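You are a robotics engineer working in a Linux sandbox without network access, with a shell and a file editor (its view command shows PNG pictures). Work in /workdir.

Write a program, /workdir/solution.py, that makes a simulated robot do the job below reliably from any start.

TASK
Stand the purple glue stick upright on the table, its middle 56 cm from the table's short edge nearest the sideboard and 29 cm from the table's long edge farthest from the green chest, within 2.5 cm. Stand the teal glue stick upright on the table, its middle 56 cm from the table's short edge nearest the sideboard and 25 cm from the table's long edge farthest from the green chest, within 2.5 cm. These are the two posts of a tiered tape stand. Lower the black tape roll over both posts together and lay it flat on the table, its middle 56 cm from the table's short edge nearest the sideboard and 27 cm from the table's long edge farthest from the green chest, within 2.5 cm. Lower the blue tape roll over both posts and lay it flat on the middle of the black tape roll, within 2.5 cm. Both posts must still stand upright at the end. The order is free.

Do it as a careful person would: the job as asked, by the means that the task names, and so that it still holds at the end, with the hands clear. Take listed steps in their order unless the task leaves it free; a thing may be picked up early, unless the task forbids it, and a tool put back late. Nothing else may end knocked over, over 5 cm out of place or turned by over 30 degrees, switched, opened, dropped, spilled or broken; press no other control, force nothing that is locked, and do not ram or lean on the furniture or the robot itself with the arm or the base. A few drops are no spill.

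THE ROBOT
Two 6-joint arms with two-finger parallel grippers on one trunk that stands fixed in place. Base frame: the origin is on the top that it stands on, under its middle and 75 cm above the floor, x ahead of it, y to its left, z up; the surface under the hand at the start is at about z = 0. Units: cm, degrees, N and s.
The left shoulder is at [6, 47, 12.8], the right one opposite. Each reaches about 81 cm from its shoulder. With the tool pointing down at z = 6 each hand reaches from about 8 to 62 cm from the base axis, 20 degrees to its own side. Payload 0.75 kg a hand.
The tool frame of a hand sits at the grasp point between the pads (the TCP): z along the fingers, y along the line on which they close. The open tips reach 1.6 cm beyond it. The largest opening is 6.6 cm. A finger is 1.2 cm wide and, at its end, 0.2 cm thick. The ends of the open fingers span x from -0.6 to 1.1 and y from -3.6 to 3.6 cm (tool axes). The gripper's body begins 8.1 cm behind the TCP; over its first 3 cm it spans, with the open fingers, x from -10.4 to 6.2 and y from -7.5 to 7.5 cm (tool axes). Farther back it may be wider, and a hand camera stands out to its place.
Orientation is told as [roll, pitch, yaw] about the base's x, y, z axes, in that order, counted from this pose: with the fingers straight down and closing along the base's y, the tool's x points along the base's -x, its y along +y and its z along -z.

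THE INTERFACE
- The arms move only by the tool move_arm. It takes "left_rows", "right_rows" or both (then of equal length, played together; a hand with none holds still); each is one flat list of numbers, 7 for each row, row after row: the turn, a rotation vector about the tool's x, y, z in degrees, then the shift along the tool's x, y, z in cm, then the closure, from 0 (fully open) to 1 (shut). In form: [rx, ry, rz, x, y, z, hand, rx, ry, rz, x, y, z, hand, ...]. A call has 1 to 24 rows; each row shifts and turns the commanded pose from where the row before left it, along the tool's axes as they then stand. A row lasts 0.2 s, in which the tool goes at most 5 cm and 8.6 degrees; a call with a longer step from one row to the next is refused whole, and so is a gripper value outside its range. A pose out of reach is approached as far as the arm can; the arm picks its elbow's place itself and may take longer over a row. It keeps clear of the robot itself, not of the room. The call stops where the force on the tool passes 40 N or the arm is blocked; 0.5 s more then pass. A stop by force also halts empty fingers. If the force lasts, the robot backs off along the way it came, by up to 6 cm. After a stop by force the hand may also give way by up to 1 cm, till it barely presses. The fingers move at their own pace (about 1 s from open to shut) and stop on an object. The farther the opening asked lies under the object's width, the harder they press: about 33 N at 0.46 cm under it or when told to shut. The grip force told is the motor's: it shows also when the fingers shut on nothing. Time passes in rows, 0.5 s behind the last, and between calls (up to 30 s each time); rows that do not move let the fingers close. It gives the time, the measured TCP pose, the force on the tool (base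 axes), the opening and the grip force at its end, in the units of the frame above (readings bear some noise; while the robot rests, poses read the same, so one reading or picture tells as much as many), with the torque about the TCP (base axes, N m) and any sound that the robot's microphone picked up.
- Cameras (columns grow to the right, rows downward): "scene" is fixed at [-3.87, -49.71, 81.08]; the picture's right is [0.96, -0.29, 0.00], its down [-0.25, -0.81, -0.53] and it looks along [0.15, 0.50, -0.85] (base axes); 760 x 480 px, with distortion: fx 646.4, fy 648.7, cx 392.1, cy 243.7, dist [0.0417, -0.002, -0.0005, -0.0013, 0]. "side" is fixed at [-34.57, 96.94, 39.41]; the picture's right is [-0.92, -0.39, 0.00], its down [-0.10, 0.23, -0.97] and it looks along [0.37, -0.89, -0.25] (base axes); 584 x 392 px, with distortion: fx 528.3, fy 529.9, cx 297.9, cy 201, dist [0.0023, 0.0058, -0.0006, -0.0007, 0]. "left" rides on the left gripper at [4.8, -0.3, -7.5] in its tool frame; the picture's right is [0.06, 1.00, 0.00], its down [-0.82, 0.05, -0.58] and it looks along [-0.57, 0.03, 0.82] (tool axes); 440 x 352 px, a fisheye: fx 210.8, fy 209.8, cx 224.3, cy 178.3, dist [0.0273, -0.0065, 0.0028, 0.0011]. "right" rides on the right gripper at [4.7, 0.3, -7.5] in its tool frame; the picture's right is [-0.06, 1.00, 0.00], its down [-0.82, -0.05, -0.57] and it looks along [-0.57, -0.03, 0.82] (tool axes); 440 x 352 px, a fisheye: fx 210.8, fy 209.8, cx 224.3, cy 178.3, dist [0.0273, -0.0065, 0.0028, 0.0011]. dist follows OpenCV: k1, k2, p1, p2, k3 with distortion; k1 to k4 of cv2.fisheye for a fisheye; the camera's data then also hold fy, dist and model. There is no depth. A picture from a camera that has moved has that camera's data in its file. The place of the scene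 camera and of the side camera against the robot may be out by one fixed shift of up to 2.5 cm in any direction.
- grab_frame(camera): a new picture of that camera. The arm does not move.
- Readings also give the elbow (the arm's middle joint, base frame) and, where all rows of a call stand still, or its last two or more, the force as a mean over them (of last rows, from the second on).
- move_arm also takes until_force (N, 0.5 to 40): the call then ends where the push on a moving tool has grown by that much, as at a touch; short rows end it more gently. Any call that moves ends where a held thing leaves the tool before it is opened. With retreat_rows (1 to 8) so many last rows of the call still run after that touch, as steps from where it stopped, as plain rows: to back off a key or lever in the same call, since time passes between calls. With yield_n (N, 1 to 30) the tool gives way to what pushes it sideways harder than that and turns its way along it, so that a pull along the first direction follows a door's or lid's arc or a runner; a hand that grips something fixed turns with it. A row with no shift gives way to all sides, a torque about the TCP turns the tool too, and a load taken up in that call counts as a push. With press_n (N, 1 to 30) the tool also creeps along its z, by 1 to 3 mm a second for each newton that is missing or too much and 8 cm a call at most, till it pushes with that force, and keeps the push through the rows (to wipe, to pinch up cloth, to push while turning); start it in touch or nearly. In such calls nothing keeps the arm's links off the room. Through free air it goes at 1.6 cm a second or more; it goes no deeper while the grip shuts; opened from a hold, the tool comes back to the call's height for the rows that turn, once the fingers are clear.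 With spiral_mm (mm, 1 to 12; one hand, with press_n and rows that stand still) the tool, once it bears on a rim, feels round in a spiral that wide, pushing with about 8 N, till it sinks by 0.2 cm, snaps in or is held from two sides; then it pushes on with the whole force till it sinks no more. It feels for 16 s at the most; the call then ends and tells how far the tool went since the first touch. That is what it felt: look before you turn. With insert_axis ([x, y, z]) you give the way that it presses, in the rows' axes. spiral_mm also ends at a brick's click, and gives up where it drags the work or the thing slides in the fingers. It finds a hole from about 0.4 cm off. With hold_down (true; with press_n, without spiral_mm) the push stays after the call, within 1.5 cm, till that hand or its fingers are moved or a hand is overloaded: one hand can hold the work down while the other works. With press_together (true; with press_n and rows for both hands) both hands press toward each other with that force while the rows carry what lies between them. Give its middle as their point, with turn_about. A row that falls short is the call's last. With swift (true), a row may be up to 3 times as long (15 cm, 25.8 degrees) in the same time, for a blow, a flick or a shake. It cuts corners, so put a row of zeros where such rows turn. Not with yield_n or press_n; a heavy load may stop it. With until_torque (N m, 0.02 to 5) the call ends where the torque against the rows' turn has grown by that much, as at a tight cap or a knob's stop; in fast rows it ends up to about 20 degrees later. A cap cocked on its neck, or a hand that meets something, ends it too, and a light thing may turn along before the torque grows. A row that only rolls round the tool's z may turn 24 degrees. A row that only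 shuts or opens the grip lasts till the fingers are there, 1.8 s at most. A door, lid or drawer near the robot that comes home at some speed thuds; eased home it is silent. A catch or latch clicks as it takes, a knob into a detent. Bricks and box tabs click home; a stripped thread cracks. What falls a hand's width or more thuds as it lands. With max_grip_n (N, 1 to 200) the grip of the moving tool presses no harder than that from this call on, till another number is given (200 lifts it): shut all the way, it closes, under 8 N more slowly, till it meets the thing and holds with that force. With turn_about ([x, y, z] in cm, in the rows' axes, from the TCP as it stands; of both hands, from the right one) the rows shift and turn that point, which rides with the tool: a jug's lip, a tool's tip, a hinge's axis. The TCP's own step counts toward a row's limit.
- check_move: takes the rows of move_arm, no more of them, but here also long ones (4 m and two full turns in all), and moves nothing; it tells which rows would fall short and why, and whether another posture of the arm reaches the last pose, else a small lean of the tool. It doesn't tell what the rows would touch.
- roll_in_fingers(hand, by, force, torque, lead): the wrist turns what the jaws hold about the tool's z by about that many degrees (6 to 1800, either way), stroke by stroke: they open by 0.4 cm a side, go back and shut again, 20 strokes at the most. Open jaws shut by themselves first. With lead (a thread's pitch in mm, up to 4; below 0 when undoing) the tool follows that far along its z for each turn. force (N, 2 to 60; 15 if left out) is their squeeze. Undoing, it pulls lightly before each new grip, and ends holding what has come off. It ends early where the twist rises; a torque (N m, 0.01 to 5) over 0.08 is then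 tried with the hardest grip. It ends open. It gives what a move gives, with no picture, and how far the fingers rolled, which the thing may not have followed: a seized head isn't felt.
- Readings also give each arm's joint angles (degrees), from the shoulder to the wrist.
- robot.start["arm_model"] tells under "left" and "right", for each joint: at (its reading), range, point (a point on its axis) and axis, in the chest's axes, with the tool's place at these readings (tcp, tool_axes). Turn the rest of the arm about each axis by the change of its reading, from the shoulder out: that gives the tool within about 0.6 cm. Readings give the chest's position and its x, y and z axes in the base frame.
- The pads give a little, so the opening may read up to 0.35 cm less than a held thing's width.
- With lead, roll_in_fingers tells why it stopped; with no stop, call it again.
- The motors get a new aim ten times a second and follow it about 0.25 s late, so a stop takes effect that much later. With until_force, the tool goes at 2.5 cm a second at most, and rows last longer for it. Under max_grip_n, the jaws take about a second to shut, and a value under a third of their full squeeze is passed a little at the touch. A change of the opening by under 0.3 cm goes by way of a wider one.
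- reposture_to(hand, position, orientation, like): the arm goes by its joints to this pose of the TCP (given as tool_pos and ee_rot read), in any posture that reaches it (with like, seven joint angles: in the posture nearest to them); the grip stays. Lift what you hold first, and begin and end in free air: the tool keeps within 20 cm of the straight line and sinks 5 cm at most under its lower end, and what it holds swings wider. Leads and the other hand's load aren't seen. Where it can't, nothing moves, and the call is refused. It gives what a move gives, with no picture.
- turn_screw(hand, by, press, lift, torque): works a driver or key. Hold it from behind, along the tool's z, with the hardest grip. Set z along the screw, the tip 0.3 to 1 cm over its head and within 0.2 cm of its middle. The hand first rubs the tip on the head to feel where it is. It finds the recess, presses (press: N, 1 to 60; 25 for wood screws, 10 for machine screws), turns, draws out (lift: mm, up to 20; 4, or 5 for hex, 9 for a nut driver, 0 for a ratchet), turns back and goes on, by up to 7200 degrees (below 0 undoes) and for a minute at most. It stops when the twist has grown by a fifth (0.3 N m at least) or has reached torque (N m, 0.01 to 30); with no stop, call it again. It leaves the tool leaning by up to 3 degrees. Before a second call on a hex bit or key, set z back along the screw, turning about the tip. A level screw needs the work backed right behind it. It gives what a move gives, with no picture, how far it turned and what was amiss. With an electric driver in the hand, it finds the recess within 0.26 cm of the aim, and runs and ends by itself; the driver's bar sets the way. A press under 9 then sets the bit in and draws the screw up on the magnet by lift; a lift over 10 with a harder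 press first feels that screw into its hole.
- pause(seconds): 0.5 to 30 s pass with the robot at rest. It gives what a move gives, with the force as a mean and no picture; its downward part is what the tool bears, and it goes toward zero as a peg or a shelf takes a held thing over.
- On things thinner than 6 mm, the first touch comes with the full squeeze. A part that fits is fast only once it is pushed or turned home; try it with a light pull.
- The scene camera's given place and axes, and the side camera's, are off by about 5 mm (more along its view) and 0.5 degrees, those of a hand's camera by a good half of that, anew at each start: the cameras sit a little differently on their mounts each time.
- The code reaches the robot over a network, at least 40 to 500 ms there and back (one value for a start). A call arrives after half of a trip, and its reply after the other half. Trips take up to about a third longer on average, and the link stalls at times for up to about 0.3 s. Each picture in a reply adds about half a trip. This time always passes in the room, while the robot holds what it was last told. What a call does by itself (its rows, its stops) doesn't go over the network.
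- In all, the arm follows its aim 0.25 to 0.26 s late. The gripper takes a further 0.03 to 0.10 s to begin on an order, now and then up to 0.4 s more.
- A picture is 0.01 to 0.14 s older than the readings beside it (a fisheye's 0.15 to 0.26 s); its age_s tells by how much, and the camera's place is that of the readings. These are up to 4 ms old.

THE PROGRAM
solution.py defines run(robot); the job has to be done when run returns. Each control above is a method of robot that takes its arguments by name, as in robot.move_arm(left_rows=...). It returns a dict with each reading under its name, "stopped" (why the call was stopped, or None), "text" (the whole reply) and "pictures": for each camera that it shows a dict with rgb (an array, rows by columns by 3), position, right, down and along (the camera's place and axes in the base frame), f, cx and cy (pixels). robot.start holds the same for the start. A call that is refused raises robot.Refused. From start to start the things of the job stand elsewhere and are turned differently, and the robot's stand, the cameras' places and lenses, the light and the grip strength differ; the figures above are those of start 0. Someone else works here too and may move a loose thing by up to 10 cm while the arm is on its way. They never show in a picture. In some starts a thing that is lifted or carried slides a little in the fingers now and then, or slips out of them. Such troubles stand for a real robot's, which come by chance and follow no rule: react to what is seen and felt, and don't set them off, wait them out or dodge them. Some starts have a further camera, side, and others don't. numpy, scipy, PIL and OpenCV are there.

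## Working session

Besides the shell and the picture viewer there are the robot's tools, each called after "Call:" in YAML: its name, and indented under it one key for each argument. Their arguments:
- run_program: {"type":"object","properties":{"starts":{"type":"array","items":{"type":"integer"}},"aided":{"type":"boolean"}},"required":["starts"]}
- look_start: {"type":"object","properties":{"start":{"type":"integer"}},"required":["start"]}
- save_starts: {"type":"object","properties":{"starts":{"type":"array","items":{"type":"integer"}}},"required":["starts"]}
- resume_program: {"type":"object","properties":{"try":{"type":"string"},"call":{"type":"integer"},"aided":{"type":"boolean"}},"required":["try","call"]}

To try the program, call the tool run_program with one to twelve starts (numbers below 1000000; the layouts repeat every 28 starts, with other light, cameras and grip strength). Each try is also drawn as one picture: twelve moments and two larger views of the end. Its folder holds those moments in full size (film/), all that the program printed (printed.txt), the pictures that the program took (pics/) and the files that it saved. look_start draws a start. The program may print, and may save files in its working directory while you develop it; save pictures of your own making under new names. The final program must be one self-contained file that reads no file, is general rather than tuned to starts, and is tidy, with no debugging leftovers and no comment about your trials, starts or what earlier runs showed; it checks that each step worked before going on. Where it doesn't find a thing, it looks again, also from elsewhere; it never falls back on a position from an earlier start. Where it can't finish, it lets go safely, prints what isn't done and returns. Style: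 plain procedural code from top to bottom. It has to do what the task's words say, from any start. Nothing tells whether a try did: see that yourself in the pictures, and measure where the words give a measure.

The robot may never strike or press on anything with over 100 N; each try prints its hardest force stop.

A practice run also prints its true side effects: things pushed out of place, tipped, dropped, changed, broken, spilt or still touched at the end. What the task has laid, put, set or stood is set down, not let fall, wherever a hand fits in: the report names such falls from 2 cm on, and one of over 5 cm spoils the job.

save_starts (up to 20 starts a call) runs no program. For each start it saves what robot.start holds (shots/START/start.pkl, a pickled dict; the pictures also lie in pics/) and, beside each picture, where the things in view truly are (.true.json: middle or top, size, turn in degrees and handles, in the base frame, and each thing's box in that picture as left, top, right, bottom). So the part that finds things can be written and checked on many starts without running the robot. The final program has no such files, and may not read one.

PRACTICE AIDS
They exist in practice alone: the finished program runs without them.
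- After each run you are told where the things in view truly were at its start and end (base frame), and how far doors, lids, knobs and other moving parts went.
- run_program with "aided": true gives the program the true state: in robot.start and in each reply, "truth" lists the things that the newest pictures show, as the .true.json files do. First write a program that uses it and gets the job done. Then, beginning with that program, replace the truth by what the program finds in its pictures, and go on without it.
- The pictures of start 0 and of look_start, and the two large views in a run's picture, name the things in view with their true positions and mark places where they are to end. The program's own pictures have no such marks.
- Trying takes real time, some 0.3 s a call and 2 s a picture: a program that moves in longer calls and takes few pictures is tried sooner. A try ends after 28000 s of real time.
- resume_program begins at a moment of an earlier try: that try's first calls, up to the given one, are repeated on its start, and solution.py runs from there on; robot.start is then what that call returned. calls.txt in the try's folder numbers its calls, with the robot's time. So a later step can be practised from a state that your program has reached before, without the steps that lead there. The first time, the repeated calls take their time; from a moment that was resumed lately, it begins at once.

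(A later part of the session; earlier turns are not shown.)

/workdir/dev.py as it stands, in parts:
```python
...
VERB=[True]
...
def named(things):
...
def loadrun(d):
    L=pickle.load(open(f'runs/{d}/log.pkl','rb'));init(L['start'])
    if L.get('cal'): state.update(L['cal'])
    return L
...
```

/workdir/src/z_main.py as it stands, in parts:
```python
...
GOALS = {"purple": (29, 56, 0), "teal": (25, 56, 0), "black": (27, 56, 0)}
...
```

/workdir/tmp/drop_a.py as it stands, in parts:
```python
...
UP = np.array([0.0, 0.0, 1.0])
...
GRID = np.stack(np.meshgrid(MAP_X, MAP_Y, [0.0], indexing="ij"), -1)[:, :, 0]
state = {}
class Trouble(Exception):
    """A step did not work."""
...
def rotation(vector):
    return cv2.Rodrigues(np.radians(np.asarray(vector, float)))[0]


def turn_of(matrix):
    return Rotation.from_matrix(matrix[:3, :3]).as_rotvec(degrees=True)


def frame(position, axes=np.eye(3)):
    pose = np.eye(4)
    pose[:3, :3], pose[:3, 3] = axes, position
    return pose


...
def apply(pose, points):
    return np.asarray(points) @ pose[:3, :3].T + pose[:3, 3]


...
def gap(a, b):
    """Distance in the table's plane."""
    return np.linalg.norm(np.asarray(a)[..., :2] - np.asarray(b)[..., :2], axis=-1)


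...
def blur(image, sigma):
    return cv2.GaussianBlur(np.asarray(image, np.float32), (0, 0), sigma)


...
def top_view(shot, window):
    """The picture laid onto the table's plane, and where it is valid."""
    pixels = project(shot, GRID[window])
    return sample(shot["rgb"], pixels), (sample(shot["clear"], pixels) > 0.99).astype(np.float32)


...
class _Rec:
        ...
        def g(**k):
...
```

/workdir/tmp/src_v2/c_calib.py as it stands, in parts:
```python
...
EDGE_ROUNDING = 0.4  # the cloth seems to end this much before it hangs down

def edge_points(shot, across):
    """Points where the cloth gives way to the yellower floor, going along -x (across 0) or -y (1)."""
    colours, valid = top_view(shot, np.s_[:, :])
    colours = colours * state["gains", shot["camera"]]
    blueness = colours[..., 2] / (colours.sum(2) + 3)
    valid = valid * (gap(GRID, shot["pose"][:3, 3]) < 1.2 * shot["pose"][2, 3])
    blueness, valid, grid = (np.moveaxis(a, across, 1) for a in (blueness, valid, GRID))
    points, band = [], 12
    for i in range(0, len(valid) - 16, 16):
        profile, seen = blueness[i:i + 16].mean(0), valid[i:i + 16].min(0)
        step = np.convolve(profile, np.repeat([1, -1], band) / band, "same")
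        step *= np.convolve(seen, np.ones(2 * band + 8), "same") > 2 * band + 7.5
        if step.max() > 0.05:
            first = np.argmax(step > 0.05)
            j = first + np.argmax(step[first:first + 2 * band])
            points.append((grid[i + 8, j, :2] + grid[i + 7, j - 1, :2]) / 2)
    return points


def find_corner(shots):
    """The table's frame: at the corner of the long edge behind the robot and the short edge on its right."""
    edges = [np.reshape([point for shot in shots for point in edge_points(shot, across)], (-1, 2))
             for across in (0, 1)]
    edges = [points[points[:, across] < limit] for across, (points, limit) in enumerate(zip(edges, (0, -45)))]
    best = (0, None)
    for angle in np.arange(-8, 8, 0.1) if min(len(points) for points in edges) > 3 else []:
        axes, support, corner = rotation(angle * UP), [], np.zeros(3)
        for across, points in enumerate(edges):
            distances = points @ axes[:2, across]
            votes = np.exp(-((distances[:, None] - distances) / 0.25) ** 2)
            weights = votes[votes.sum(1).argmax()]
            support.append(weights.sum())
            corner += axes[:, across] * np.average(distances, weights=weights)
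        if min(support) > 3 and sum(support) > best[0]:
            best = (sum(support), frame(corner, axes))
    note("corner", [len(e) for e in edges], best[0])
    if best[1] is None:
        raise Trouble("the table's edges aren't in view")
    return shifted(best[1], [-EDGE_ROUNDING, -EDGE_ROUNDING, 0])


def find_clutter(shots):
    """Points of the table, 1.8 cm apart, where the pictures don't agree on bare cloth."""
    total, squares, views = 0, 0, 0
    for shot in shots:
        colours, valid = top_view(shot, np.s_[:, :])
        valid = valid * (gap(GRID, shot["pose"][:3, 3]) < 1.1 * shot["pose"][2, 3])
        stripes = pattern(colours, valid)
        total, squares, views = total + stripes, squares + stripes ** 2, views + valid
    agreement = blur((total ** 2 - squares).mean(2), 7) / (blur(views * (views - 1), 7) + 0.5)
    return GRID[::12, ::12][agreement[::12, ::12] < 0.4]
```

```bash
cd /workdir && cat src/e_plan.py src/f_moves.py src/z_main.py
```

```text
# ---------------------------------------------------------------- where the hand fits

# The robot's pole and arm bases as upright cylinders: x, y, radius, height.
ROBOT_PARTS = np.array([(0, 0, 5, 11), (0, 0, 2, 100), (6, 47, 11, 3), (6, -47, 11, 3), (6, 47, 7, 20), (6, -47, 7, 20)])
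CLUTTER_HEIGHT = 8.5
SAFE_HEIGHT = 12.0  # what is carried this high clears everything on the table
TIP = 1.6  # how far the fingers reach beyond the TCP
# The gripper's body, its camera and the wrist, in the tool's frame.
BODY = np.array([[x, y, z] for x in np.linspace(-10.4, 6.2, 11) for y in np.linspace(-7.5, 7.5, 10) for z in (-8.1, -11.1)]
                + [[x, y, -7] for x in (4, 5.5) for y in (-1.5, 0, 1.5)]
                + [[x, y, z] for x in (-4, 0, 4) for y in (-4, 0, 4) for z in (-14, -17, -20, -23)])


def approach_opening(name):
    return 4.5 if name in STICKS else 3.4


def hand_points(opening):
    sections = [[np.interp(-z, [-row[0] for row in FINGER], column) for column in zip(*FINGER)]
                for z in np.linspace(TIP, -8, 9)]
    return np.concatenate([BODY, finger_points(opening, -1, sections), finger_points(opening, 1, sections)])


def thing_points(name):
    return np.concatenate([ring(THINGS[name]["radius"], z, 16) for z in np.linspace(0, THINGS[name]["height"], 4)])


def cylinders_of(name):
    pose, radius = state["poses"][name], THINGS[name]["radius"]
    axis = apply(pose, np.outer(np.linspace(0, THINGS[name]["height"], 6), UP))
    return np.c_[axis[:, :2], np.full(6, radius), axis[:, 2] + radius * np.sin(np.radians(tilt_of(pose)))]


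def cylinders_but(name):
    return np.concatenate([cylinders_of(other) for other in THINGS if other != name])


def clearance(points, cylinders):
    distances = np.maximum(gap(points[:, None], cylinders) - cylinders[:, 2], points[:, 2:] - cylinders[:, 3])
    return distances.min(initial=99.0)


def crowding(pose, name):
    """A cost for the hand coming near anything but this thing: 0 with room to spare, infinite where it would hit."""
    points, body = apply(pose, hand_points(approach_opening(name))), apply(pose, BODY)
    clutter = state["clutter"][gap(state["clutter"], points.mean(0)) < 22]
    clutter = np.c_[clutter[:, :2], np.tile([1.0, CLUTTER_HEIGHT], (len(clutter), 1))]
    to_robot, others = clearance(points, ROBOT_PARTS), cylinders_but(name)
    to_things = clearance(points if lies(name) else body, others)
    if to_robot < 1 or body[:, 2].min() < 1.5 or min(to_things, clearance(body, clutter)) < 0.3:
        return np.inf
    return (3 * max(0, 3.5 - to_robot) ** 2
            + 2 * max(0, 2 - clearance(points, others)) ** 2
            + 1 * max(0, 1 - clearance(points, clutter)) ** 2)


def stretch(hand, pose):
    """A cost that is 0 well within the arm's reach and about 4 at its limit."""
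    distance = np.linalg.norm(pose[:3, 3] - 20 * pose[:3, 2] - state[hand]["points"][1])
    return (max(0.0, distance - 50) / 5) ** 2


def failures(hand, grip):
    """How often nearly this grip has gone wrong."""
    return sum(hand == other and (np.abs(change_between(grip, tried)) < [1, 1, 1, 7, 7, 7]).all()
               for other, tried in state["failed grips"])


def aligned(pose, own_axis, direction):
    """The pose after the least turn that brings an axis, given in its own frame, to this direction."""
    axis = pose[:3, :3] @ own_axis
    angle = np.degrees(np.arccos(np.clip(axis @ direction, -1, 1)))
    return nudged(pose, np.r_[0, 0, 0, angle * unit(np.cross(axis, direction))])


def raised(pose, points):
    """The pose lifted until these points of the tool's frame are at the safe height."""
    return shifted(pose, max(0, SAFE_HEIGHT - apply(pose, points)[:, 2].min()) * UP)


def lies(name):
    return name in STICKS and tilt_of(state["poses"][name]) > 45


def grips(name, pose):
    """Tool poses that hold a thing: a roll by its wall on the tool's +y side, a standing stick by its cap."""
    if lies(name):
        for along, lean in ((7, 45), (7, 35), (7, 25), (7, 15), (7, 0), (7, -20), (3, 20), (3, 0), (3, -20), (3, -35)):
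            fingers = -np.cos(np.radians(lean)) * UP - np.sin(np.radians(lean)) * unit(pose[:3, 2] * [1, 1, 0])
            for closing in np.outer([1, -1], unit(np.cross(UP, pose[:3, 2]))):
                tool = frame(apply(pose, along * UP), np.c_[np.cross(closing, fingers), closing, fingers])
                yield tool @ frame([-0.2, 0, -1.0])
        return
    wall = (THINGS[name]["radius"] + HOLE_RADIUS) / 2 if name in ROLLS else 0
    for yaw in range(-180, 180, 15):
        tool = aligned(tool_pose(apply(pose, THINGS[name]["height"] * UP), yaw), -UP, pose[:3, 2])
        yield tool @ frame([-0.2, wall, THINGS[name]["grip depth"] - TIP])


def placing_pose(held, target, like):
    """The tool's pose, turned about as like is, that gives the held thing the target's place and axis."""
    tool = aligned(like, held[:3, 2], target[:3, 2])
    return shifted(tool, target[:3, 3] - (tool @ held)[:3, 3])


def plan(name, origin, target, turns=None):
    """For taking a thing from one pose to another: the hand, the thing's pose in it and the hand's pose at the end; or None.

    turns are those of the hand about the vertical that may be used; None sets it down closing along y.
    """
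    options = []
    for grip in grips(name, origin):
        held = np.linalg.inv(grip) @ origin
        cost = crowding(grip, name) + np.linalg.norm(change_between(tool_pose(UP), grip)[3:]) / 90
        if cost + crowding(grip @ frame(-8 * UP), name) == np.inf:
            continue
        if turns is None:
            ends = [(cost, placing_pose(held, target, tool_pose(UP)))]
        else:
            ends = [placing_pose(held, target, nudged(grip, np.r_[np.zeros(5), turn])) for turn in turns]
            ends = [(cost + crowding(end, name) + abs(turn) / 90, end) for turn, end in zip(turns, ends)]
        options += [(cost + stretch(hand, grip) + stretch(hand, end) + failures(hand, grip), hand, grip, held, end)
                    for cost, end in ends if cost < np.inf for hand in HANDS]
    for cost, hand, grip, held, end in sorted(options, key=lambda option: option[0]):
        load = np.concatenate([hand_points(approach_opening(name)), apply(held, thing_points(name))])
        poses = (grip, grip @ frame(-8 * UP), raised(grip, load), end, raised(end, load))
        if (all(stretch(hand, pose) < 3.6 and clearance(apply(pose, BODY), ROBOT_PARTS) > 1 for pose in poses)
                and all(solve_joints(hand, pose) is not None for pose in poses)):
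            note("plan", name, hand, "cost", cost, "grip", grip[:3, 3], change_between(tool_pose(UP), grip)[3:], "end", end[:3, 3], change_between(tool_pose(UP), end)[3:], "axis", target[:3, 2])
            return hand, held, end
    return None


def free_spots(name, radius):
    """Spots of bare cloth with this much room, off the stand's place but within easy reach of it; the best first."""
    goal, others, spots = state["goals"]["black"], np.concatenate([ROBOT_PARTS, cylinders_but(name)]), []
    for spot in GRID[::14, ::14].reshape(-1, 3):
        if 6 < spot[0] < 40 and 10 + radius < gap(spot, goal) < 36:
            room = min(gap(spot, state["clutter"]).min(), clearance(spot[None], others)) - radius
            reach = min(stretch(hand, tool_pose(spot + 13 * UP)) + stretch(hand, tool_pose(goal + 13 * UP)) for hand in HANDS)
            if room > 1:
                spots.append((max(0, 6 - room) + reach + gap(spot, state["poses"][name][:3, 3]) / 10, *spot))
    return [np.array(spot) for _, *spot in sorted(spots)[:40:3]]


def plan_aside(name):
    """A plan that stands the thing on a free spot. A lying stick may first have to be laid where that can be done."""
    origin, radius, height = state["poses"][name], THINGS[name]["radius"], THINGS[name]["height"]
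    turns = range(-180, 180, 30) if lies(name) else (0, -45, 45)
    for spot in free_spots(name, radius):
        found = plan(name, origin, frame(spot), turns)
        if found:
            return found
    for spot in free_spots(name, height / 2) if lies(name) else []:
        for turn in (0, 45, -45, 90, -90, 135, -135, 180):
            way = unit(rotation(turn * UP) @ origin[:3, 2] * [1, 1, 0])
            target = posed_along(spot + radius * UP - height / 2 * way, way)
            found = plan(name, target, frame(spot), turns) and plan(name, origin, target, [turn])
            if found:
                return found
    raise Trouble(f"no hand can move the {THINGS[name]['title']}")


# ---------------------------------------------------------------- handling

POST_VIEW = np.array([-0.8, 1.6, SAFE_HEIGHT])  # a roll held here from a post shows it through its hole


def look(hand):
    """A hand picture; its place on the map also corrects what is known of the hand's pose."""
    shot = grab(hand)
    match = "table" in state and (register(shot, 6, 2) or register(shot, 14, 5))
    state[hand]["drift"], shot["matched"] = shot["drift"], bool(match)
    note("look", len(state["keep"]), hand, len(match[0]) if match else 0, "drift", shot["drift"], "at", true_pose(hand)[:3, 3]); state["keep"].append(shot)
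    return shot


def holds(hand):
    return state[hand]["closure"] == 1 and 1.1 < read_opening(hand) < 3.0


def loaded_points(hand):
    """Points of the hand and of what it holds, in the tool's frame."""
    points = hand_points(read_opening(hand))
    return np.concatenate([points, apply(state[hand]["held"], thing_points(state[hand]["load"]))]) if holds(hand) else points


def withdraw(hand):
    """Straight up to the safe height."""
    creep(hand, raised(true_pose(hand), loaded_points(hand)), 2.5)


def travel(hand, pose):
    """Up to the safe height and across to above the pose, round the robot's pole if it is in the way."""
    points = loaded_points(hand)
    now = true_pose(hand)
    start, end = raised(now, points), raised(pose, points)
    if start[2, 3] > now[2, 3] + 0.7:
        move(hand, start, 1.5)
    way = change_between(start, end)
    room = [clearance(apply(nudged(start, share * way), points), ROBOT_PARTS) for share in np.linspace(0, 1, 12)]
    if min(room) < min(3.5, room[0] - 0.3, room[-1] - 0.3):
        angles = [np.degrees(np.arctan2(p[1, 3], p[0, 3])) for p in (start, end)]
        note("detour", room)
        for share, like in ((0, start), (0.5, start), (1, end)):
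            place = max(20 if share == 0.5 else 18, gap(like[:3, 3], UP)) * heading(np.interp(share, [0, 1], angles))
            move(hand, frame(place + like[2, 3] * UP, like[:3, :3]))
    move(hand, end)
    note("  travel", change_between(end, true_pose(hand)), "length", np.linalg.norm(way[:3]), "stretch", stretch(hand, end))


def park(hand):
    pose = tool_pose([44, 47 * SIDE[hand], 22])
    if gap(true_pose(hand)[:3, 3], pose[:3, 3]) > 4:
        travel(hand, pose)


def confirm(name, shot):
    """Measure a thing again where it is thought to rest."""
    old = state["poses"][name]
    pose, quality = fit_resting([shot], name, old)
    note("confirm", name, pose[:3, 3], "moved", gap(pose[:3, 3], old[:3, 3]), "q", quality); shot.setdefault("fits", []).append((name, pose))
    seen = quality > 0.6 or (name in STICKS and shows_cap(shot, name, pose))
    if not seen or gap(pose[:3, 3], old[:3, 3]) > 1.0:
        raise Trouble(f"the {THINGS[name]['title']} isn't where it was")
    state["poses"][name] = pose


def check_held(hand):
    """Measure the load's pose in the fingers anew, for it may have slid. Gives the picture."""
    name = state[hand]["load"]
    if not holds(hand):
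        raise Trouble(f"the {THINGS[name]['title']} isn't in the fingers")
    shot = look(hand)
    expected = hand_pose(shot) @ state[hand]["held"]
    if abs(state[hand]["held"][2, 2]) < 0.8:  # a stick held crosswise shows too little depth to be measured
        return shot
    pose, quality = fit([shot], name, expected, [0.3, 0.3, 0.2, 1, 1, 1e-3], 0.3)
    for slide in (0, 0.8, 1.6) if quality < 0.75 else ():
        other, better = fit([shot], name, shifted(expected, -slide * UP), [0.7, 0.7, 0.7, 8, 8, 1e-3])
        if better > quality + 0.05:
            pose, quality = other, better
    note("held", name, (np.linalg.inv(hand_pose(shot)) @ pose)[:3, 3], (np.linalg.inv(hand_pose(shot)) @ pose)[:3, 2], "world", pose[:3, 3], pose[:3, 2], "q", quality, "opening", read_opening(hand)); shot.setdefault("fits", []).append((name, pose))
    if quality < 0.35:
        raise Trouble(f"the {THINGS[name]['title']} doesn't sit in the fingers as it should")
    state["poses"][name], state[hand]["held"] = pose, np.linalg.inv(hand_pose(shot)) @ pose
    return shot


def check_depth(hand):
    """A load that has slid to the very tips is not carried on."""
    thing = THINGS[state[hand]["load"]]
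    if thing["height"] + TIP - np.linalg.inv(state[hand]["held"])[2, 3] < 1.1:
        raise Trouble(f"the {thing['title']} has slid in the fingers")


def pick(hand, name, held):
    """Close the fingers on a thing so that it has this pose in them, watching it all the way."""
    def grip(back):
        return state["poses"][name] @ np.linalg.inv(held) @ frame(-back * UP)

    set_opening(hand, approach_opening(name))
    travel(hand, grip(8))
    move(hand, grip(8))
    for back in (3.5, 0):
        confirm(name, look(hand))
        if not creep(hand, grip(back), 1.5):
            raise Trouble(f"the fingers met something on the way to the {THINGS[name]['title']}")
    confirm(name, look(hand))
    if np.linalg.norm(change_between(true_pose(hand), grip(0))[:3]) > 0.35:
        settle(hand, grip(0), 0.3)
    state[hand].update(load=name, held=np.linalg.inv(true_pose(hand)) @ state["poses"][name])
    set_opening(hand, 0)
    check_held(hand)


def lay(hand, target, like, over_posts):
    """Carry the load to its target and lower it until it rests there."""
    def above(height):
        return shifted(placing_pose(state[hand]["held"], target, like), height * UP)

    name, level = state[hand]["load"], target[2, 3]
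    withdraw(hand)
    check_held(hand)
    check_depth(hand)
    if over_posts:
        for post in STICKS:
            travel(hand, placing_pose(state[hand]["held"], frame(place_of(post) + POST_VIEW), like))
            confirm(post, check_held(hand))
        check_depth(hand)
        target = frame(roll_place()[0] + level * UP)
    else:
        travel(hand, above(SAFE_HEIGHT - level))
        check_held(hand)
    settle(hand, above(SAFE_HEIGHT - 0.5 - level), 0.35)
    for height, step in [(8.5 - level, 0.8)] * over_posts + [(1.2, 1.5)]:
        if not creep(hand, above(height), step):
            raise Trouble(f"the {THINGS[name]['title']} met something on the way down")
        check_held(hand)
    creep(hand, above(-0.35), 0.8)
    state["poses"][name] = frame([*(true_pose(hand) @ state[hand]["held"])[:2, 3], level], target[:3, :3])


def put_back(hand, origin):
    """Return the load to where it was taken from, or else lower it where the hand is until it rests."""
    back = placing_pose(state[hand]["held"], origin, origin @ np.linalg.inv(state[hand]["held"]))
    state["poses"][state[hand]["load"]] = origin
    try:
        if gap(true_pose(hand)[:3, 3], back[:3, 3]) > 1.5:
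            withdraw(hand)
            travel(hand, back)
        creep(hand, shifted(back, -0.3 * UP), 1.0)
    except Trouble:
        if holds(hand):
            creep(hand, shifted(true_pose(hand), -apply(true_pose(hand), loaded_points(hand))[:, 2].min() * UP), 1.0)


def transfer(name, hand, held, end, over_posts=False):
    """Take a thing to where the plan has it. If that fails while it is held, it is put back."""
    origin = state["poses"][name]
    for other in HANDS:
        if other != hand:
            park(other)
    try:
        pick(hand, name, held)
        state["not set down"].add(name)
        lay(hand, end @ held, end, over_posts)
    except Trouble:
        state["failed grips"].append((hand, origin @ np.linalg.inv(held)))
        if holds(hand):
            put_back(hand, origin)
        raise
    finally:
        if holds(hand):
            state["not set down"].discard(name)
            # A roll leaves the inner finger little room beside the posts.
            set_opening(hand, approach_opening(name) if name in STICKS else read_opening(hand) + 0.9)
        withdraw(hand)
    confirm(name, look(hand))


# ---------------------------------------------------------------- the job

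# Goals from the table's long edge and from its short edge.
GOALS = {"purple": (29, 56, 0), "teal": (25, 56, 0), "black": (27, 56, 0)}
POST_SPACING = np.array([3.0, 0, 0])  # a little closer than the goals, so that the rolls pass with room
POST_OFFSET = np.array([0, -0.5, 0])  # leaves room for a finger between the posts and the roll's wall
# Hand poses for a survey: x, y, z, yaw.
VIEWS = {"right": [(22, -28, 22, 0), (22, -10, 22, 0), (21, 0, 18, 0), (20, -14, 19, -70), (10, -20, 20, 90), (42, -50, 22, 0)],
         "left": [(20, 26, 22, 0), (10, 22, 20, -90), (20, 8, 20, 0), (20, 8, 18, 70)]}
ROUNDS = 12


def survey(variant):
    """Picture the table from above and from both hands, and find everything on it."""
    if "table" not in state:
        forget_calibration()
    scenes, shots = [grab("scene")], []
    for hand in HANDS:
        park(hand)
        set_opening(hand, FULL_OPENING)
    scenes.append(grab("scene"))
    note("survey", variant); state["keep"].append(scenes[1]); kept = len(state["keep"]) - 1
    for hand in HANDS:
        for x, y, z, yaw in VIEWS[hand]:
            travel(hand, tool_pose([x + 3 * (variant % 3), y + 2 * (variant % 3) * SIDE[hand], z], yaw - 12 * (variant % 2)))
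            shots.append(look(hand))
            if not shots[-1]["matched"] and yaw == 0:
                scenes.append(grab("scene"))
        park(hand)
    shots.insert(0, without_arms(scenes))
    note("scenes", len(scenes)); state["keep"][kept] = {**shots[0], "truth": scenes[1].get("truth"), "rgb": shots[0]["rgb"].astype(np.uint8)}
    if sum(shot["matched"] for shot in shots[1:]) < 6:
        calibrate(shots[0], shots[1:])
        balance_colours(shots)
        state["table"] = find_corner(shots[1:])
        state["goals"] = {name: apply(state["table"], goal) for name, goal in GOALS.items()}
        note("goal", state["goals"]["black"], turn_of(state["table"]))
    missing = []
    for name in ("blue", "black", *STICKS):
        if name == "black" and rests_at("blue", THINGS["black"]["height"]):
            if gap(place_of("blue"), state["poses"].get(name, frame(UP))[:3, 3]) > 2.5:
                state["poses"][name] = frame(place_of("blue") * [1, 1, 0])
            continue
        pose = find(name, shots)
        if pose is None:
            missing.append(THINGS[name]["title"])
            state["poses"].pop(name, None)
        else:
            state["poses"][name] = pose
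    if missing:
        raise Trouble("not found: " + ", ".join(missing))
    clutter = find_clutter(shots)
    for name in THINGS:
        clutter = clutter[gap(clutter[:, None], cylinders_of(name)).min(1) > THINGS[name]["radius"] + 3]
    state["clutter"] = clutter


def place_of(name):
    return state["poses"][name][:3, 3]


def rests_at(name, level):
    return name in state["poses"] and tilt_of(state["poses"][name]) < 1 and abs(place_of(name)[2] - level) < 0.3


def roll_place():
    """The middle for a roll that leaves the posts most room, from its wall and the finger in it; and that room."""
    posts = np.array([place_of(name) for name in STICKS])
    steps = np.arange(-2, 2, 0.05)
    middles = posts.mean(0) + np.stack(np.meshgrid(steps, steps, [0]), -1).reshape(-1, 1, 3)
    to_wall = HOLE_RADIUS - THINGS["teal"]["radius"] - gap(middles, posts)
    to_finger = (middles - posts)[..., 1] - 0.5
    room = np.minimum(to_wall, to_finger).min(1)
    return middles[room.argmax(), 0], room.max()


def is_done(name):
    if name in state["not set down"]:
        return False
    if name in STICKS:
        return rests_at(name, 0) and gap(place_of(name), state["goals"][name]) < 1.9
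    below = STICKS if name == "black" else ["black"]
    return (all(is_done(other) for other in below) and rests_at(name, THINGS["black"]["height"] * (name == "blue"))
            and all(gap(place_of(name), place_of(post)) < HOLE_RADIUS - 0.8 for post in STICKS)
            and gap(place_of(name), state["goals"][name] if name == "black" else place_of("black")) < 2.0)


def next_step():
    """The thing to place next and its spot."""
    if all(is_done(name) for name in STICKS) and roll_place()[1] > 0.3:
        if is_done("black"):
            return "blue", roll_place()[0] + THINGS["black"]["height"] * UP
        return "black", roll_place()[0]
    spot = state["goals"]["black"] + POST_OFFSET + POST_SPACING / 2
    if is_done("purple") and gap(place_of("purple"), spot) < 0.7:
        return "teal", place_of("purple") - POST_SPACING
    return "purple", spot


def uncovered(name):
    """The thing itself, or the one that has to go before it can be taken."""
    points = apply(state["poses"][name], thing_points(name))
    for other in THINGS:
        room = clearance(points, cylinders_of(other))
        if name in STICKS:
            covers = room < (1.5 if other in ROLLS else 2.5) and not rests_at(name, 0) and (other in ROLLS or rests_at(other, 0))
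        else:
            covers = room < -0.5 and other in ROLLS and place_of(other)[2] > place_of(name)[2] + 0.5
        if covers:
            return uncovered(other)
    return name


def take_step():
    """Place the next thing; or first stand up a fallen stick, or clear away what is in the way."""
    name, spot = next_step()
    note("==== step", name, spot)
    needed = thing_points(name) + spot
    if name in ROLLS:
        needed = np.concatenate([needed, needed + [0, 2.5, 0]])
    later = list(THINGS)[list(THINGS).index(name) + 1:]
    in_the_way = [other for other in later[::-1] if clearance(needed, cylinders_of(other)) < 1.5]
    first = uncovered([*filter(lies, STICKS), *in_the_way, name][0])
    found = first == name and not lies(name) and plan(name, state["poses"][name], frame(spot))
    if found:
        transfer(name, *found, over_posts=name in ROLLS)
    else:
        transfer(first, *plan_aside(first))


def run(robot):
    state.clear()
    state.update({"robot": robot, "reply": robot.start, "poses": {}, "not set down": set(), "failed grips": []})
    note("start"); state["keep"] = []
    for hand in HANDS:
        state[hand] = read_arm(robot.start, hand)
    for attempt in range(ROUNDS):
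        try:
            survey(attempt)
            if is_done("blue"):
                print("The tape stand is built.")
                return
            for _ in range(10 if attempt < ROUNDS - 1 else 0):
                if not is_done("blue"):
                    take_step()
        except Trouble as trouble:
            note("TROUBLE", trouble)
            print(f"Looking again: {trouble}")
    for hand in HANDS:
        park(hand)
    print("Not done:", ", ".join(THINGS[name]["title"] for name in THINGS if "goals" not in state or not is_done(name)))
```

```bash
cd /workdir && cat build.py shim.py t24.py t15.py dev.py mkexp.sh ed.py; ls runs | tail -50
```

```text
import sys,glob,re
parts=sorted(glob.glob('src/[a-y]_*.py'))+[sys.argv[1] if len(sys.argv)>1 and sys.argv[1]!='final' else 'src/z_main.py']
s=''.join(open(p).read() for p in parts)
if 'final' in sys.argv:
    s=''.join(l for l in s.splitlines(True) if not re.match(r'\s*note\(',l))
else: s+=open('shim.py').read()
open('solution.py','w').write(s)


# ======== dev shim
import pickle as _pk, time as _tm, traceback as _tb
_SEEN=set(); _LOG=[]; _NOTES=[]
def note(*a):
    _NOTES.append(f"[{len(_LOG)} t={state.get('reply',{}).get('time_s')}] "+' '.join(np.array2string(np.asarray(x),precision=2,suppress_small=True,max_line_width=200) if isinstance(x,(np.ndarray,np.floating,float)) else str(x) for x in a))
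class _Rec:
    def __init__(s,r): s._r=r; s.start=r.start; s.Refused=r.Refused
    def __getattr__(s,n):
        f=getattr(s._r,n)
        def g(**k):
            o=f(**k); _LOG.append((n,k,o))
            if n=='grab_frame' and o.get('truth'):
                o['pictures'][k['camera']]['truth']=o['truth']
                T=[(t['name'][0],*t['centre'],t['tilt']) for t in o['truth'] if t['name'] in('glue stick','duct tape','masking tape')]
                T=[t for t in T if t not in _SEEN]; _SEEN.update(T)
                if T: note('    truth',*T)
            if o.get('stopped'): note('STOPPED',o['stopped'],'|',o['text'][:300].replace('\n','; '))
            if 'sound' in o.get('text','') or 'heard' in o.get('text',''): note('SOUND',[l for l in o['text'].split('\n') if 'sound' in l or 'heard' in l])
            return o
        return g
_run=run
def run(robot):
    try: _run(_Rec(robot))
    except BaseException:
        note(_tb.format_exc()); print(_tb.format_exc()[-400:])
    finally:
        _pk.dump({'start':robot.start,'calls':_LOG,'keep':[{k:v for k,v in s.items() if k!='colours'} for s in state.get('keep',[])],'cal':{k:v for k,v in state.items() if k not in('robot','keep')}},open('log.pkl','wb')); open('notes.txt','w').write('\n'.join(_NOTES)+'\n')
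# features at candidate edges
import sys
from dev import *
rows=[]
for d in sorted(sum([glob.glob(f'runs/{p}*') for p in sys.argv[1:]],[])):
    d=d[5:];L=loadrun(d);K=L['keep'][:11]
    if ('gains','right') not in state or 'truth' not in K[0] or not K[0]['truth']: continue
    T=[named(s['truth']) for s in K if s.get('truth')]; T=[t['table'] for t in T if 'table' in t]
    if not T: continue
    ye=[v for k,v in T[0].items() if k in('centre','top')][0][1]-76.2
    for s in K[1:]:
        c,v=top_view(s,np.s_[:,:]); c=c*state['gains',s['camera']]; tot=c.sum(2)+15
        v=v*(gap(GRID,s['pose'][:3,3])<1.2*s['pose'][2,3])
        red=(c[...,0]-c[...,1])/tot; hp=np.abs(blur(red,1)-blur(red,6)); bl=c[...,2]/(c.sum(2)+3)
        for across,e in ((0,-10),(1,ye)):
            for p in edge_points(s,across):
                if p[across]>(0,-45)[across]: continue
                i,j=int((p[0]-MAP_X[0])/CELL),int((p[1]-MAP_Y[0])/CELL)
                ins=np.s_[i+4:i+24,j-8:j+8] if across==0 else np.s_[i-8:i+8,j+4:j+24]
                out=np.s_[i-24:i-4,j-8:j+8] if across==0 else np.s_[i-8:i+8,j-24:j-4]
                if bl[out].size==0: continue
                rows.append((abs(p[across]-e)<1.5,across,bl[ins].mean(),bl[out].mean(),hp[ins].mean()*100,hp[out].mean()*100,p[across]-e))
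R=np.array(rows)
for good in (1,0):
    for a in (0,1):
        s=(R[:,0]==good)&(R[:,1]==a)
        if s.any(): print(good,a,s.sum()); print((np.percentile(R[s,2:],[0,2,10,50,90,98,100],axis=0)*[100,100,1,1,1]).T)
# replay the surveys of aided runs
import sys
from dev import *
exec(open('src/z_main.py').read())
VERB[0]=len(sys.argv)>2
L=loadrun(sys.argv[1]);K=L['keep']
for k,s in enumerate(K):
    if s['camera']!='scene': continue
    S=K[k:k+11]; S[0]['pose']=camera_pose(S[0]); T=named(s['truth'])
    state['poses']={}; out=[]; t0=time.time()
    for rep in range(2):
      for name in ("blue", "black", *STICKS):
        if name == "black" and rests_at("blue", 4.8):
            state["poses"][name] = frame(place_of("blue") * [1, 1, 0]); continue
        p=find(name,S)
        if p is None: out.append(name+' MISSING'); continue
        state['poses'][name]=p; mid=apply(p,THINGS[name]['height']/2*UP)
        e=min((np.array(t['centre'])-mid for t in (T['sticks'] if name in STICKS else [T[name]])),key=np.linalg.norm)
        out.append(f"{name[:3]} {-e} t{tilt_of(p):.0f}")
      out.append('\n     ')
    print(k,*out,'done',is_done('blue'),round(time.time()-t0))
    for x in S: x.pop('colours',None)
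import glob,pickle,numpy as np,cv2,json,time
np.set_printoptions(precision=2,suppress=True,linewidth=200)
from mont import mont
VERB=[True]
def note(*a):
    if VERB[0]: print(*a)
exec(''.join(open(p).read() for p in sorted(glob.glob('src/[a-y]_*.py'))))
def init(start):
    state.clear();state.update(reply=start); state["scene error"]=np.zeros(6)
    for h in HANDS: state[h]=read_arm(start,h)
    forget_calibration()
def draw(shot,name,pose,im=None,z=2):
    if im is None: im=cv2.resize(shot['rgb'][...,::-1].copy(),None,fx=z,fy=z,interpolation=cv2.INTER_CUBIC)
    for pts,n,c in contours(shot,name,pose):
        for u,v in project(shot,apply(pose,pts)): cv2.circle(im,(int(round((u+.5)*z-.5)),int(round((v+.5)*z-.5))),1,(0,255,255),-1) if u>-100 else 0
    return im
def named(things):
    T={}
    st=[t for t in things if t['name']=='glue stick']
    for t in things:
        if t['name']=='duct tape':T['black']=t
        if t['name']=='masking tape':T['blue']=t
        if t['name']=='work table':T['table']=t
    T['sticks']=st
    return T
def loadrun(d):
    L=pickle.load(open(f'runs/{d}/log.pkl','rb'));init(L['start'])
    if L.get('cal'): state.update(L['cal'])
    return L
def overlay(shot,z=1):
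    im=cv2.resize(shot['rgb'][...,::-1].copy(),None,fx=z,fy=z,interpolation=cv2.INTER_CUBIC)
    for n,P in shot.get('fits',[]):
        for pts,_,c in contours(shot,n,P):
            for u,v in project(shot,apply(P,pts)):
                u,v=int(round((u+.5)*z-.5)),int(round((v+.5)*z-.5))
                if 0<=u<im.shape[1] and 0<=v<im.shape[0]: im[v:v+1+(z>1),u:u+1+(z>1)]=(0,255,255)
    return im
#!/bin/bash
# mkexp.sh hookfile [extra python line]
cat src/z_main.py $1 > tmp/exp.py; [ -n "$2" ] && echo "$2" >> tmp/exp.py; python3 build.py tmp/exp.py; python3 -m py_compile solution.py
def sub(path,old,new,n=1):
    path='src/'+path;s=open(path).read(); assert s.count(old)==n,(path,old,s.count(old)); open(path,'w').write(s.replace(old,new))
003_start14
004_start25
005_start0
005_start14
005_start25
006_start1
006_start14
006_start16
006_start3
006_start32
006_start9
007_start0
007_start3
008_start0
008_start14
008_start3
008_start9
009_start2
009_start4
009_start5
009_start6
009_start7
009_start8
010_start22
010_start27
010_start5
010_start8
011_start10
011_start11
011_start12
012_start11
012_start12
012_start13
013_start15
014_start17
014_start18
```

```bash
cd /workdir && cat t23.py && python3 t23.py 014_start17 1 4 5 6 && grep -n "corner\|goal\|calibrate\|mount" runs/014_start17/notes.txt | head -20; ls start0/pics
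```

```text
# top views with edge points
import sys
from dev import *
L=loadrun(sys.argv[1]);K=L['keep'][:11]
ims=[]
for k in map(int,sys.argv[2:]):
    s=K[k]
    if k==0: s['pose']=camera_pose(s)
    c,v=top_view(s,np.s_[:,:]); im=np.clip(c*v[...,None],0,255).astype(np.uint8)[...,::-1].copy()
    for across in (0,1) if k else ():
        for p in edge_points(s,across): cv2.circle(im,(int((p[1]-MAP_Y[0])/CELL),int((p[0]-MAP_X[0])/CELL)),4,(0,255,255) if across else (0,255,0),-1)
    for y in (-62,): cv2.line(im,(int((y-MAP_Y[0])/CELL),0),(int((y-MAP_Y[0])/CELL),30),(0,0,255),2)
    ims.append(im[::-1,::-1][:,300:])
cv2.imwrite('tmp/a.png',np.vstack([np.hstack(ims[:2]),np.hstack(ims[2:4])]))
28:[33 t=45.2] mount right [ 0.53 -0.39 -0.23] 0.49
29:[33 t=45.2] mount left [-0.01 -0.1   0.07] 0.52
30:[33 t=45.2] calibrate 40 [173, 206, 188, 179, 113, 60, 136, 136, 170, 146] 9
31:[33 t=45.2] calibrate 8 [195, 234, 213, 227, 143, 0, 150, 144, 206, 183] 9
32:[33 t=45.2] calibrate 4 [194, 234, 211, 226, 144, 0, 149, 144, 207, 183] 9
33:[33 t=45.2] corner [23, 12] 17.28
34:[33 t=45.2] goal [ 17.05 -17.94   0.  ] [ 0.   0.  -0.4]
000_left.json
000_left.png
000_right.json
000_right.png
000_scene.json
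000_scene.png
000_side.json
000_side.png
```

View /workdir/tmp/a.png

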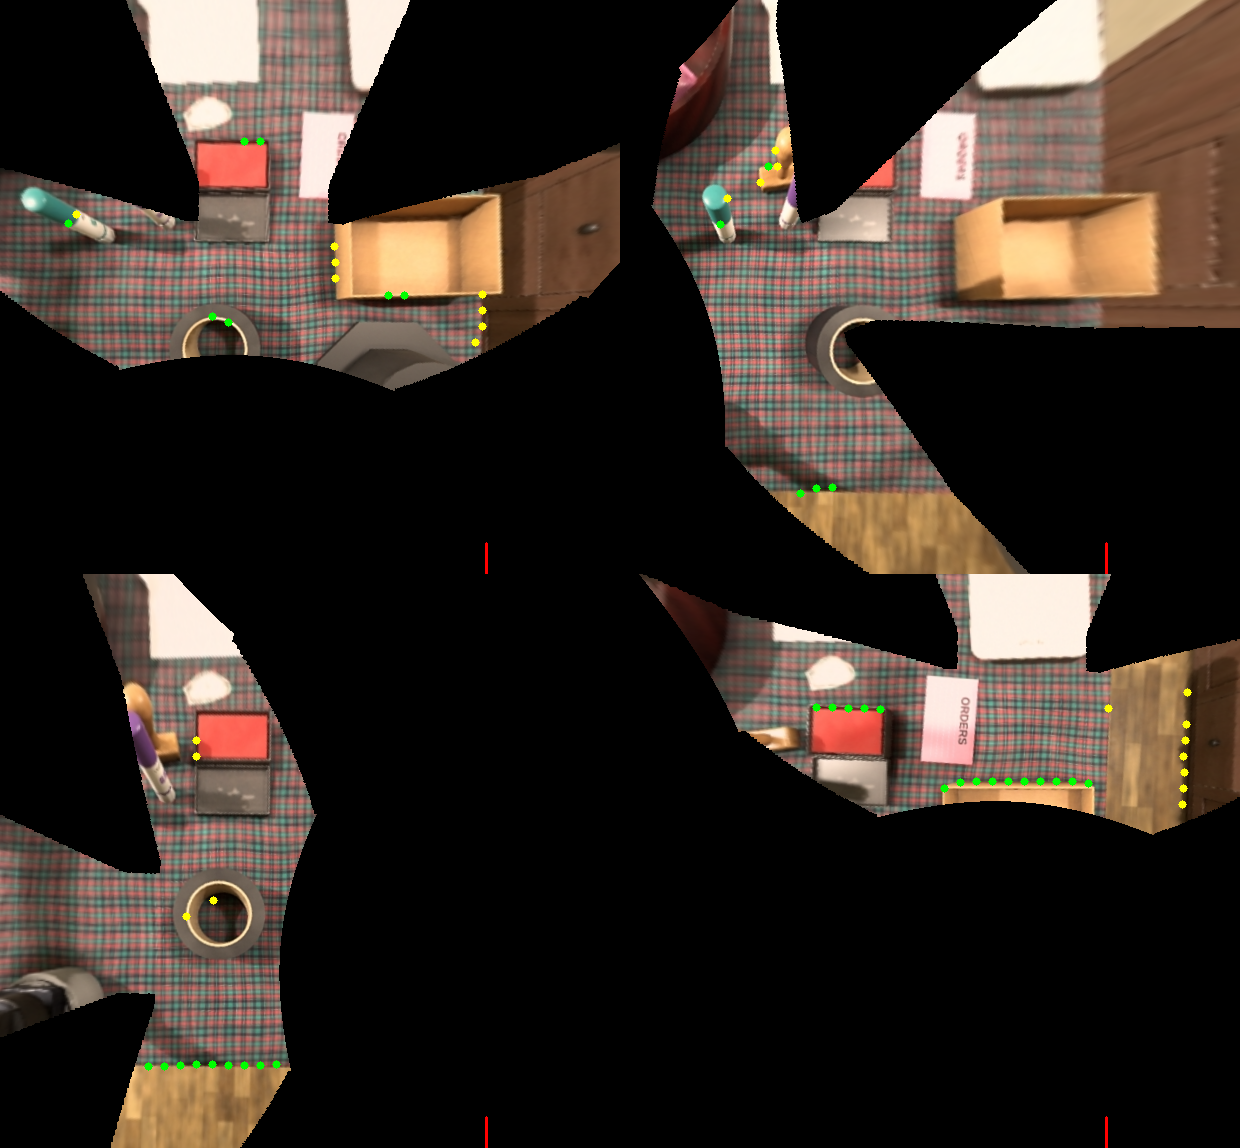

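View /workdir/start0/pics/000_scene.png

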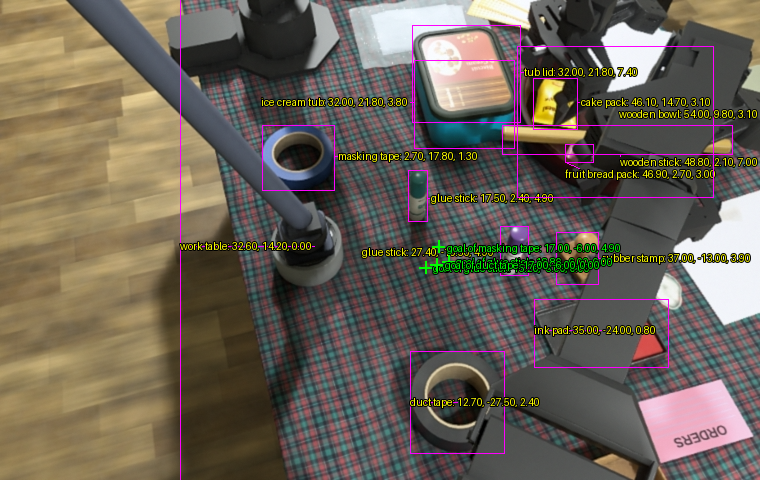

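```bash
cd /workdir && cp -r src tmp/src_v3 && python3 - <<'EOF'
import re
s=open('src/c_calib.py').read()
a=s.index('def edge_points'); b=s.index('def find_clutter')
new='''def edge_points(shot, across):
    """Points where the striped cloth gives way to something plain and yellower, going along -x (across 0) or -y (1)."""
    colours, valid = top_view(shot, np.s_[:, :])
    colours = colours * state["gains", shot["camera"]]
    blueness, redness = colours[..., 2] / (colours.sum(2) + 3), colours @ [1, -1, 0] / (colours.sum(2) + 15)
    stripes = np.abs(blur(redness, 1) - blur(redness, 6))
    valid = valid * (gap(GRID, shot["pose"][:3, 3]) < 1.3 * shot["pose"][2, 3])
    blueness, stripes, valid, grid = (np.moveaxis(a, across, 1) for a in (blueness, stripes, valid, GRID))
    points, band = [], 12
    for i in range(0, len(valid) - 16, 16):
        striped, seen = stripes[i:i + 16].mean(0), valid[i:i + 16].min(0)
        step = np.convolve(blueness[i:i + 16].mean(0), np.repeat([1, -1], band) / band, "same")
        step *= np.convolve(seen, np.ones(2 * band + 8), "same") > 2 * band + 7.5
        for j in np.flatnonzero(step > 0.04):
            inside, outside = np.median(striped[j + 4:j + 16]), np.median(striped[j - 16:j - 4])
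            if step[j] == step[j - band:j + band].max() and inside > max(0.015, 1.7 * outside):
                points.append((grid[i + 8, j, :2] + grid[i + 7, j - 1, :2]) / 2)
                break
    return points


def outermost_line(distances):
    """Of points at these distances, the outermost group that lies in one line: its distance and its weight."""
    votes = np.exp(-((distances[:, None] - distances) / 0.25) ** 2)
    lined_up = votes.sum(1) > 3
    if not lined_up.any():
        return 0.0, 0.0
    weights = votes[(votes.sum(1) * (distances < distances[lined_up].min() + 1.5)).argmax()]
    return np.average(distances, weights=weights), weights.sum()


def find_corner(shots):
    """The table's frame: at the corner of the long edge behind the robot and the short edge on its right."""
    edges = [np.reshape([point for shot in shots for point in edge_points(shot, across)], (-1, 2))
             for across in (0, 1)]
    edges = [points[points[:, across] < limit] for across, (points, limit) in enumerate(zip(edges, (0, -45)))]
    turns = [rotation(angle * UP) for angle in np.arange(-8, 8, 0.1)]
    axes = max(turns, key=lambda axes: outermost_line(edges[0] @ axes[:2, 0])[1])
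    (x, along), (y, across) = (outermost_line(points @ axes[:2, k]) for k, points in enumerate(edges))
    note("corner", [len(e) for e in edges], along, across)
    if along < 6 or across < 3:
        raise Trouble("the table's edges aren't in view")
    return frame(axes @ [x - EDGE_ROUNDING, y - EDGE_ROUNDING, 0], axes)


'''
open('src/c_calib.py','w').write(s[:a]+new+s[b:])
EOF
cat > t25.py <<'EOF'
# replay find_corner
import sys
from dev import *
exec(open('src/z_main.py').read())
VERB[0]=False
def note(*a):
    global last; last=a
for d in sorted(sum([glob.glob(f'runs/{p}*') for p in sys.argv[1:]],[])):
    d=d[5:]
    try: L=loadrun(d)
    except Exception as e: continue
    K=L['keep'][:11]
    if ('gains','right') not in state or not K or 'truth' not in K[0] or not K[0]['truth']: continue
    T=[named(s['truth']) for s in K if s.get('truth')]; T=[t['table'] for t in T if 'table' in t]
    if not T: continue
    yT=[v for k,v in T[0].items() if k in('centre','top')][0][1]
    import dev; dev.note=note
    try:
        tb=find_corner(K[1:]); g=apply(tb,GOALS['black'])
        print(d,g[:2]-[17,yT-20.2],round(turn_of(tb)[2],2),last[1],np.round(last[2:],1),'old',state['goals']['black'][:2]-[17,yT-20.2], 'yT',yT)
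    except Trouble as e: print(d,e,last)
EOF
python3 t25.py 008 009 01
```

```text
008_start0 [-0.34 -0.23] 0.1 [22, 11] [16.1  8.3] old [-0.36 -0.14] yT 14.2
008_start14 [0.04 0.02] -0.2 [23, 7] [15.   6.5] old [0.04 0.03] yT 9.2
008_start3 [ 0.25 -0.25] 0.6 [16, 9] [11.   7.8] old [ 0.23 -0.23] yT 14.2
008_start9 [ 0.61 -0.33] 0.3 [20, 7] [13.6  6.3] old [ 0.55 -0.27] yT 9.2
009_start2 [-0.85 -0.42] 0.3 [17, 12] [12.5  9.1] old [-0.87 -0.32] yT 14.2
009_start4 [ 0.   -0.19] 0.6 [16, 9] [12.3  6.7] old [-0.02 -0.19] yT 9.2
009_start5 [0.14 2.51] 0.3 [16, 18] [12.5 10.5] old [-2.87  1.34] yT 19.2
009_start6 [ 0.23 -0.45] 0.1 [16, 9] [12.3  7.4] old [ 0.23 -0.41] yT 14.2
009_start7 [ 0.52 -0.27] -0.3 [26, 12] [16.1  7.8] old [ 0.57 -0.07] yT 14.2
009_start8 [ 0.46 -0.61] 0.1 [17, 15] [11.3 12.9] old [ 0.43 -0.58] yT 19.2
010_start22 [ 0.05 -0.46] 0.3 [23, 12] [16.6  8.4] old [ 0.03 -0.48] yT 14.2
010_start27 [-0.37 -0.54] -0.1 [22, 11] [14.5  7.8] old [-0.44 -0.52] yT 14.2
010_start5 [-0.58 -0.6 ] -0.3 [19, 17] [14.5 12.8] old [-0.6  -0.64] yT 19.2
010_start8 [ 0.38 -0.58] 0.1 [17, 16] [11.2 13.7] old [ 0.38 -0.58] yT 19.2
011_start10 [-0.18 -0.3 ] 0.3 [21, 11] [14.6  8.5] old [-0.2  -0.23] yT 14.2
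011_start11 [ 0.03 -0.21] 0.3 [23, 12] [15.7 10.6] old [ 0.03 -0.15] yT 14.2
011_start12 [ 0.08 -0.08] 0.5 [23, 10] [15.6  8.1] old [ 0.07 -0.01] yT 14.2
012_start11 [ 0.04 -0.28] 0.2 [21, 12] [14.6 10. ] old [ 0.04 -0.2 ] yT 14.2
012_start12 [ 0.05 -0.17] 0.6 [21, 10] [13.3  8.2] old [-0.01 -0.13] yT 14.2
012_start13 [0.34 0.07] 0.1 [23, 11] [14.6  8.5] old [0.33 0.16] yT 14.2
013_start15 [-0.26 -0.47] 0.9 [20, 9] [13.7  8.1] old [-0.3  -0.45] yT 14.2
014_start17 [ 0.14 -0.37] -0.3 [25, 12] [17.2  6.4] old [  0.05 -11.94] yT 14.2
014_start18 [ 0.52 -0.26] 1.4 [21, 15] [13.2 12.1] old [ 0.47 -0.21] yT 19.2
```

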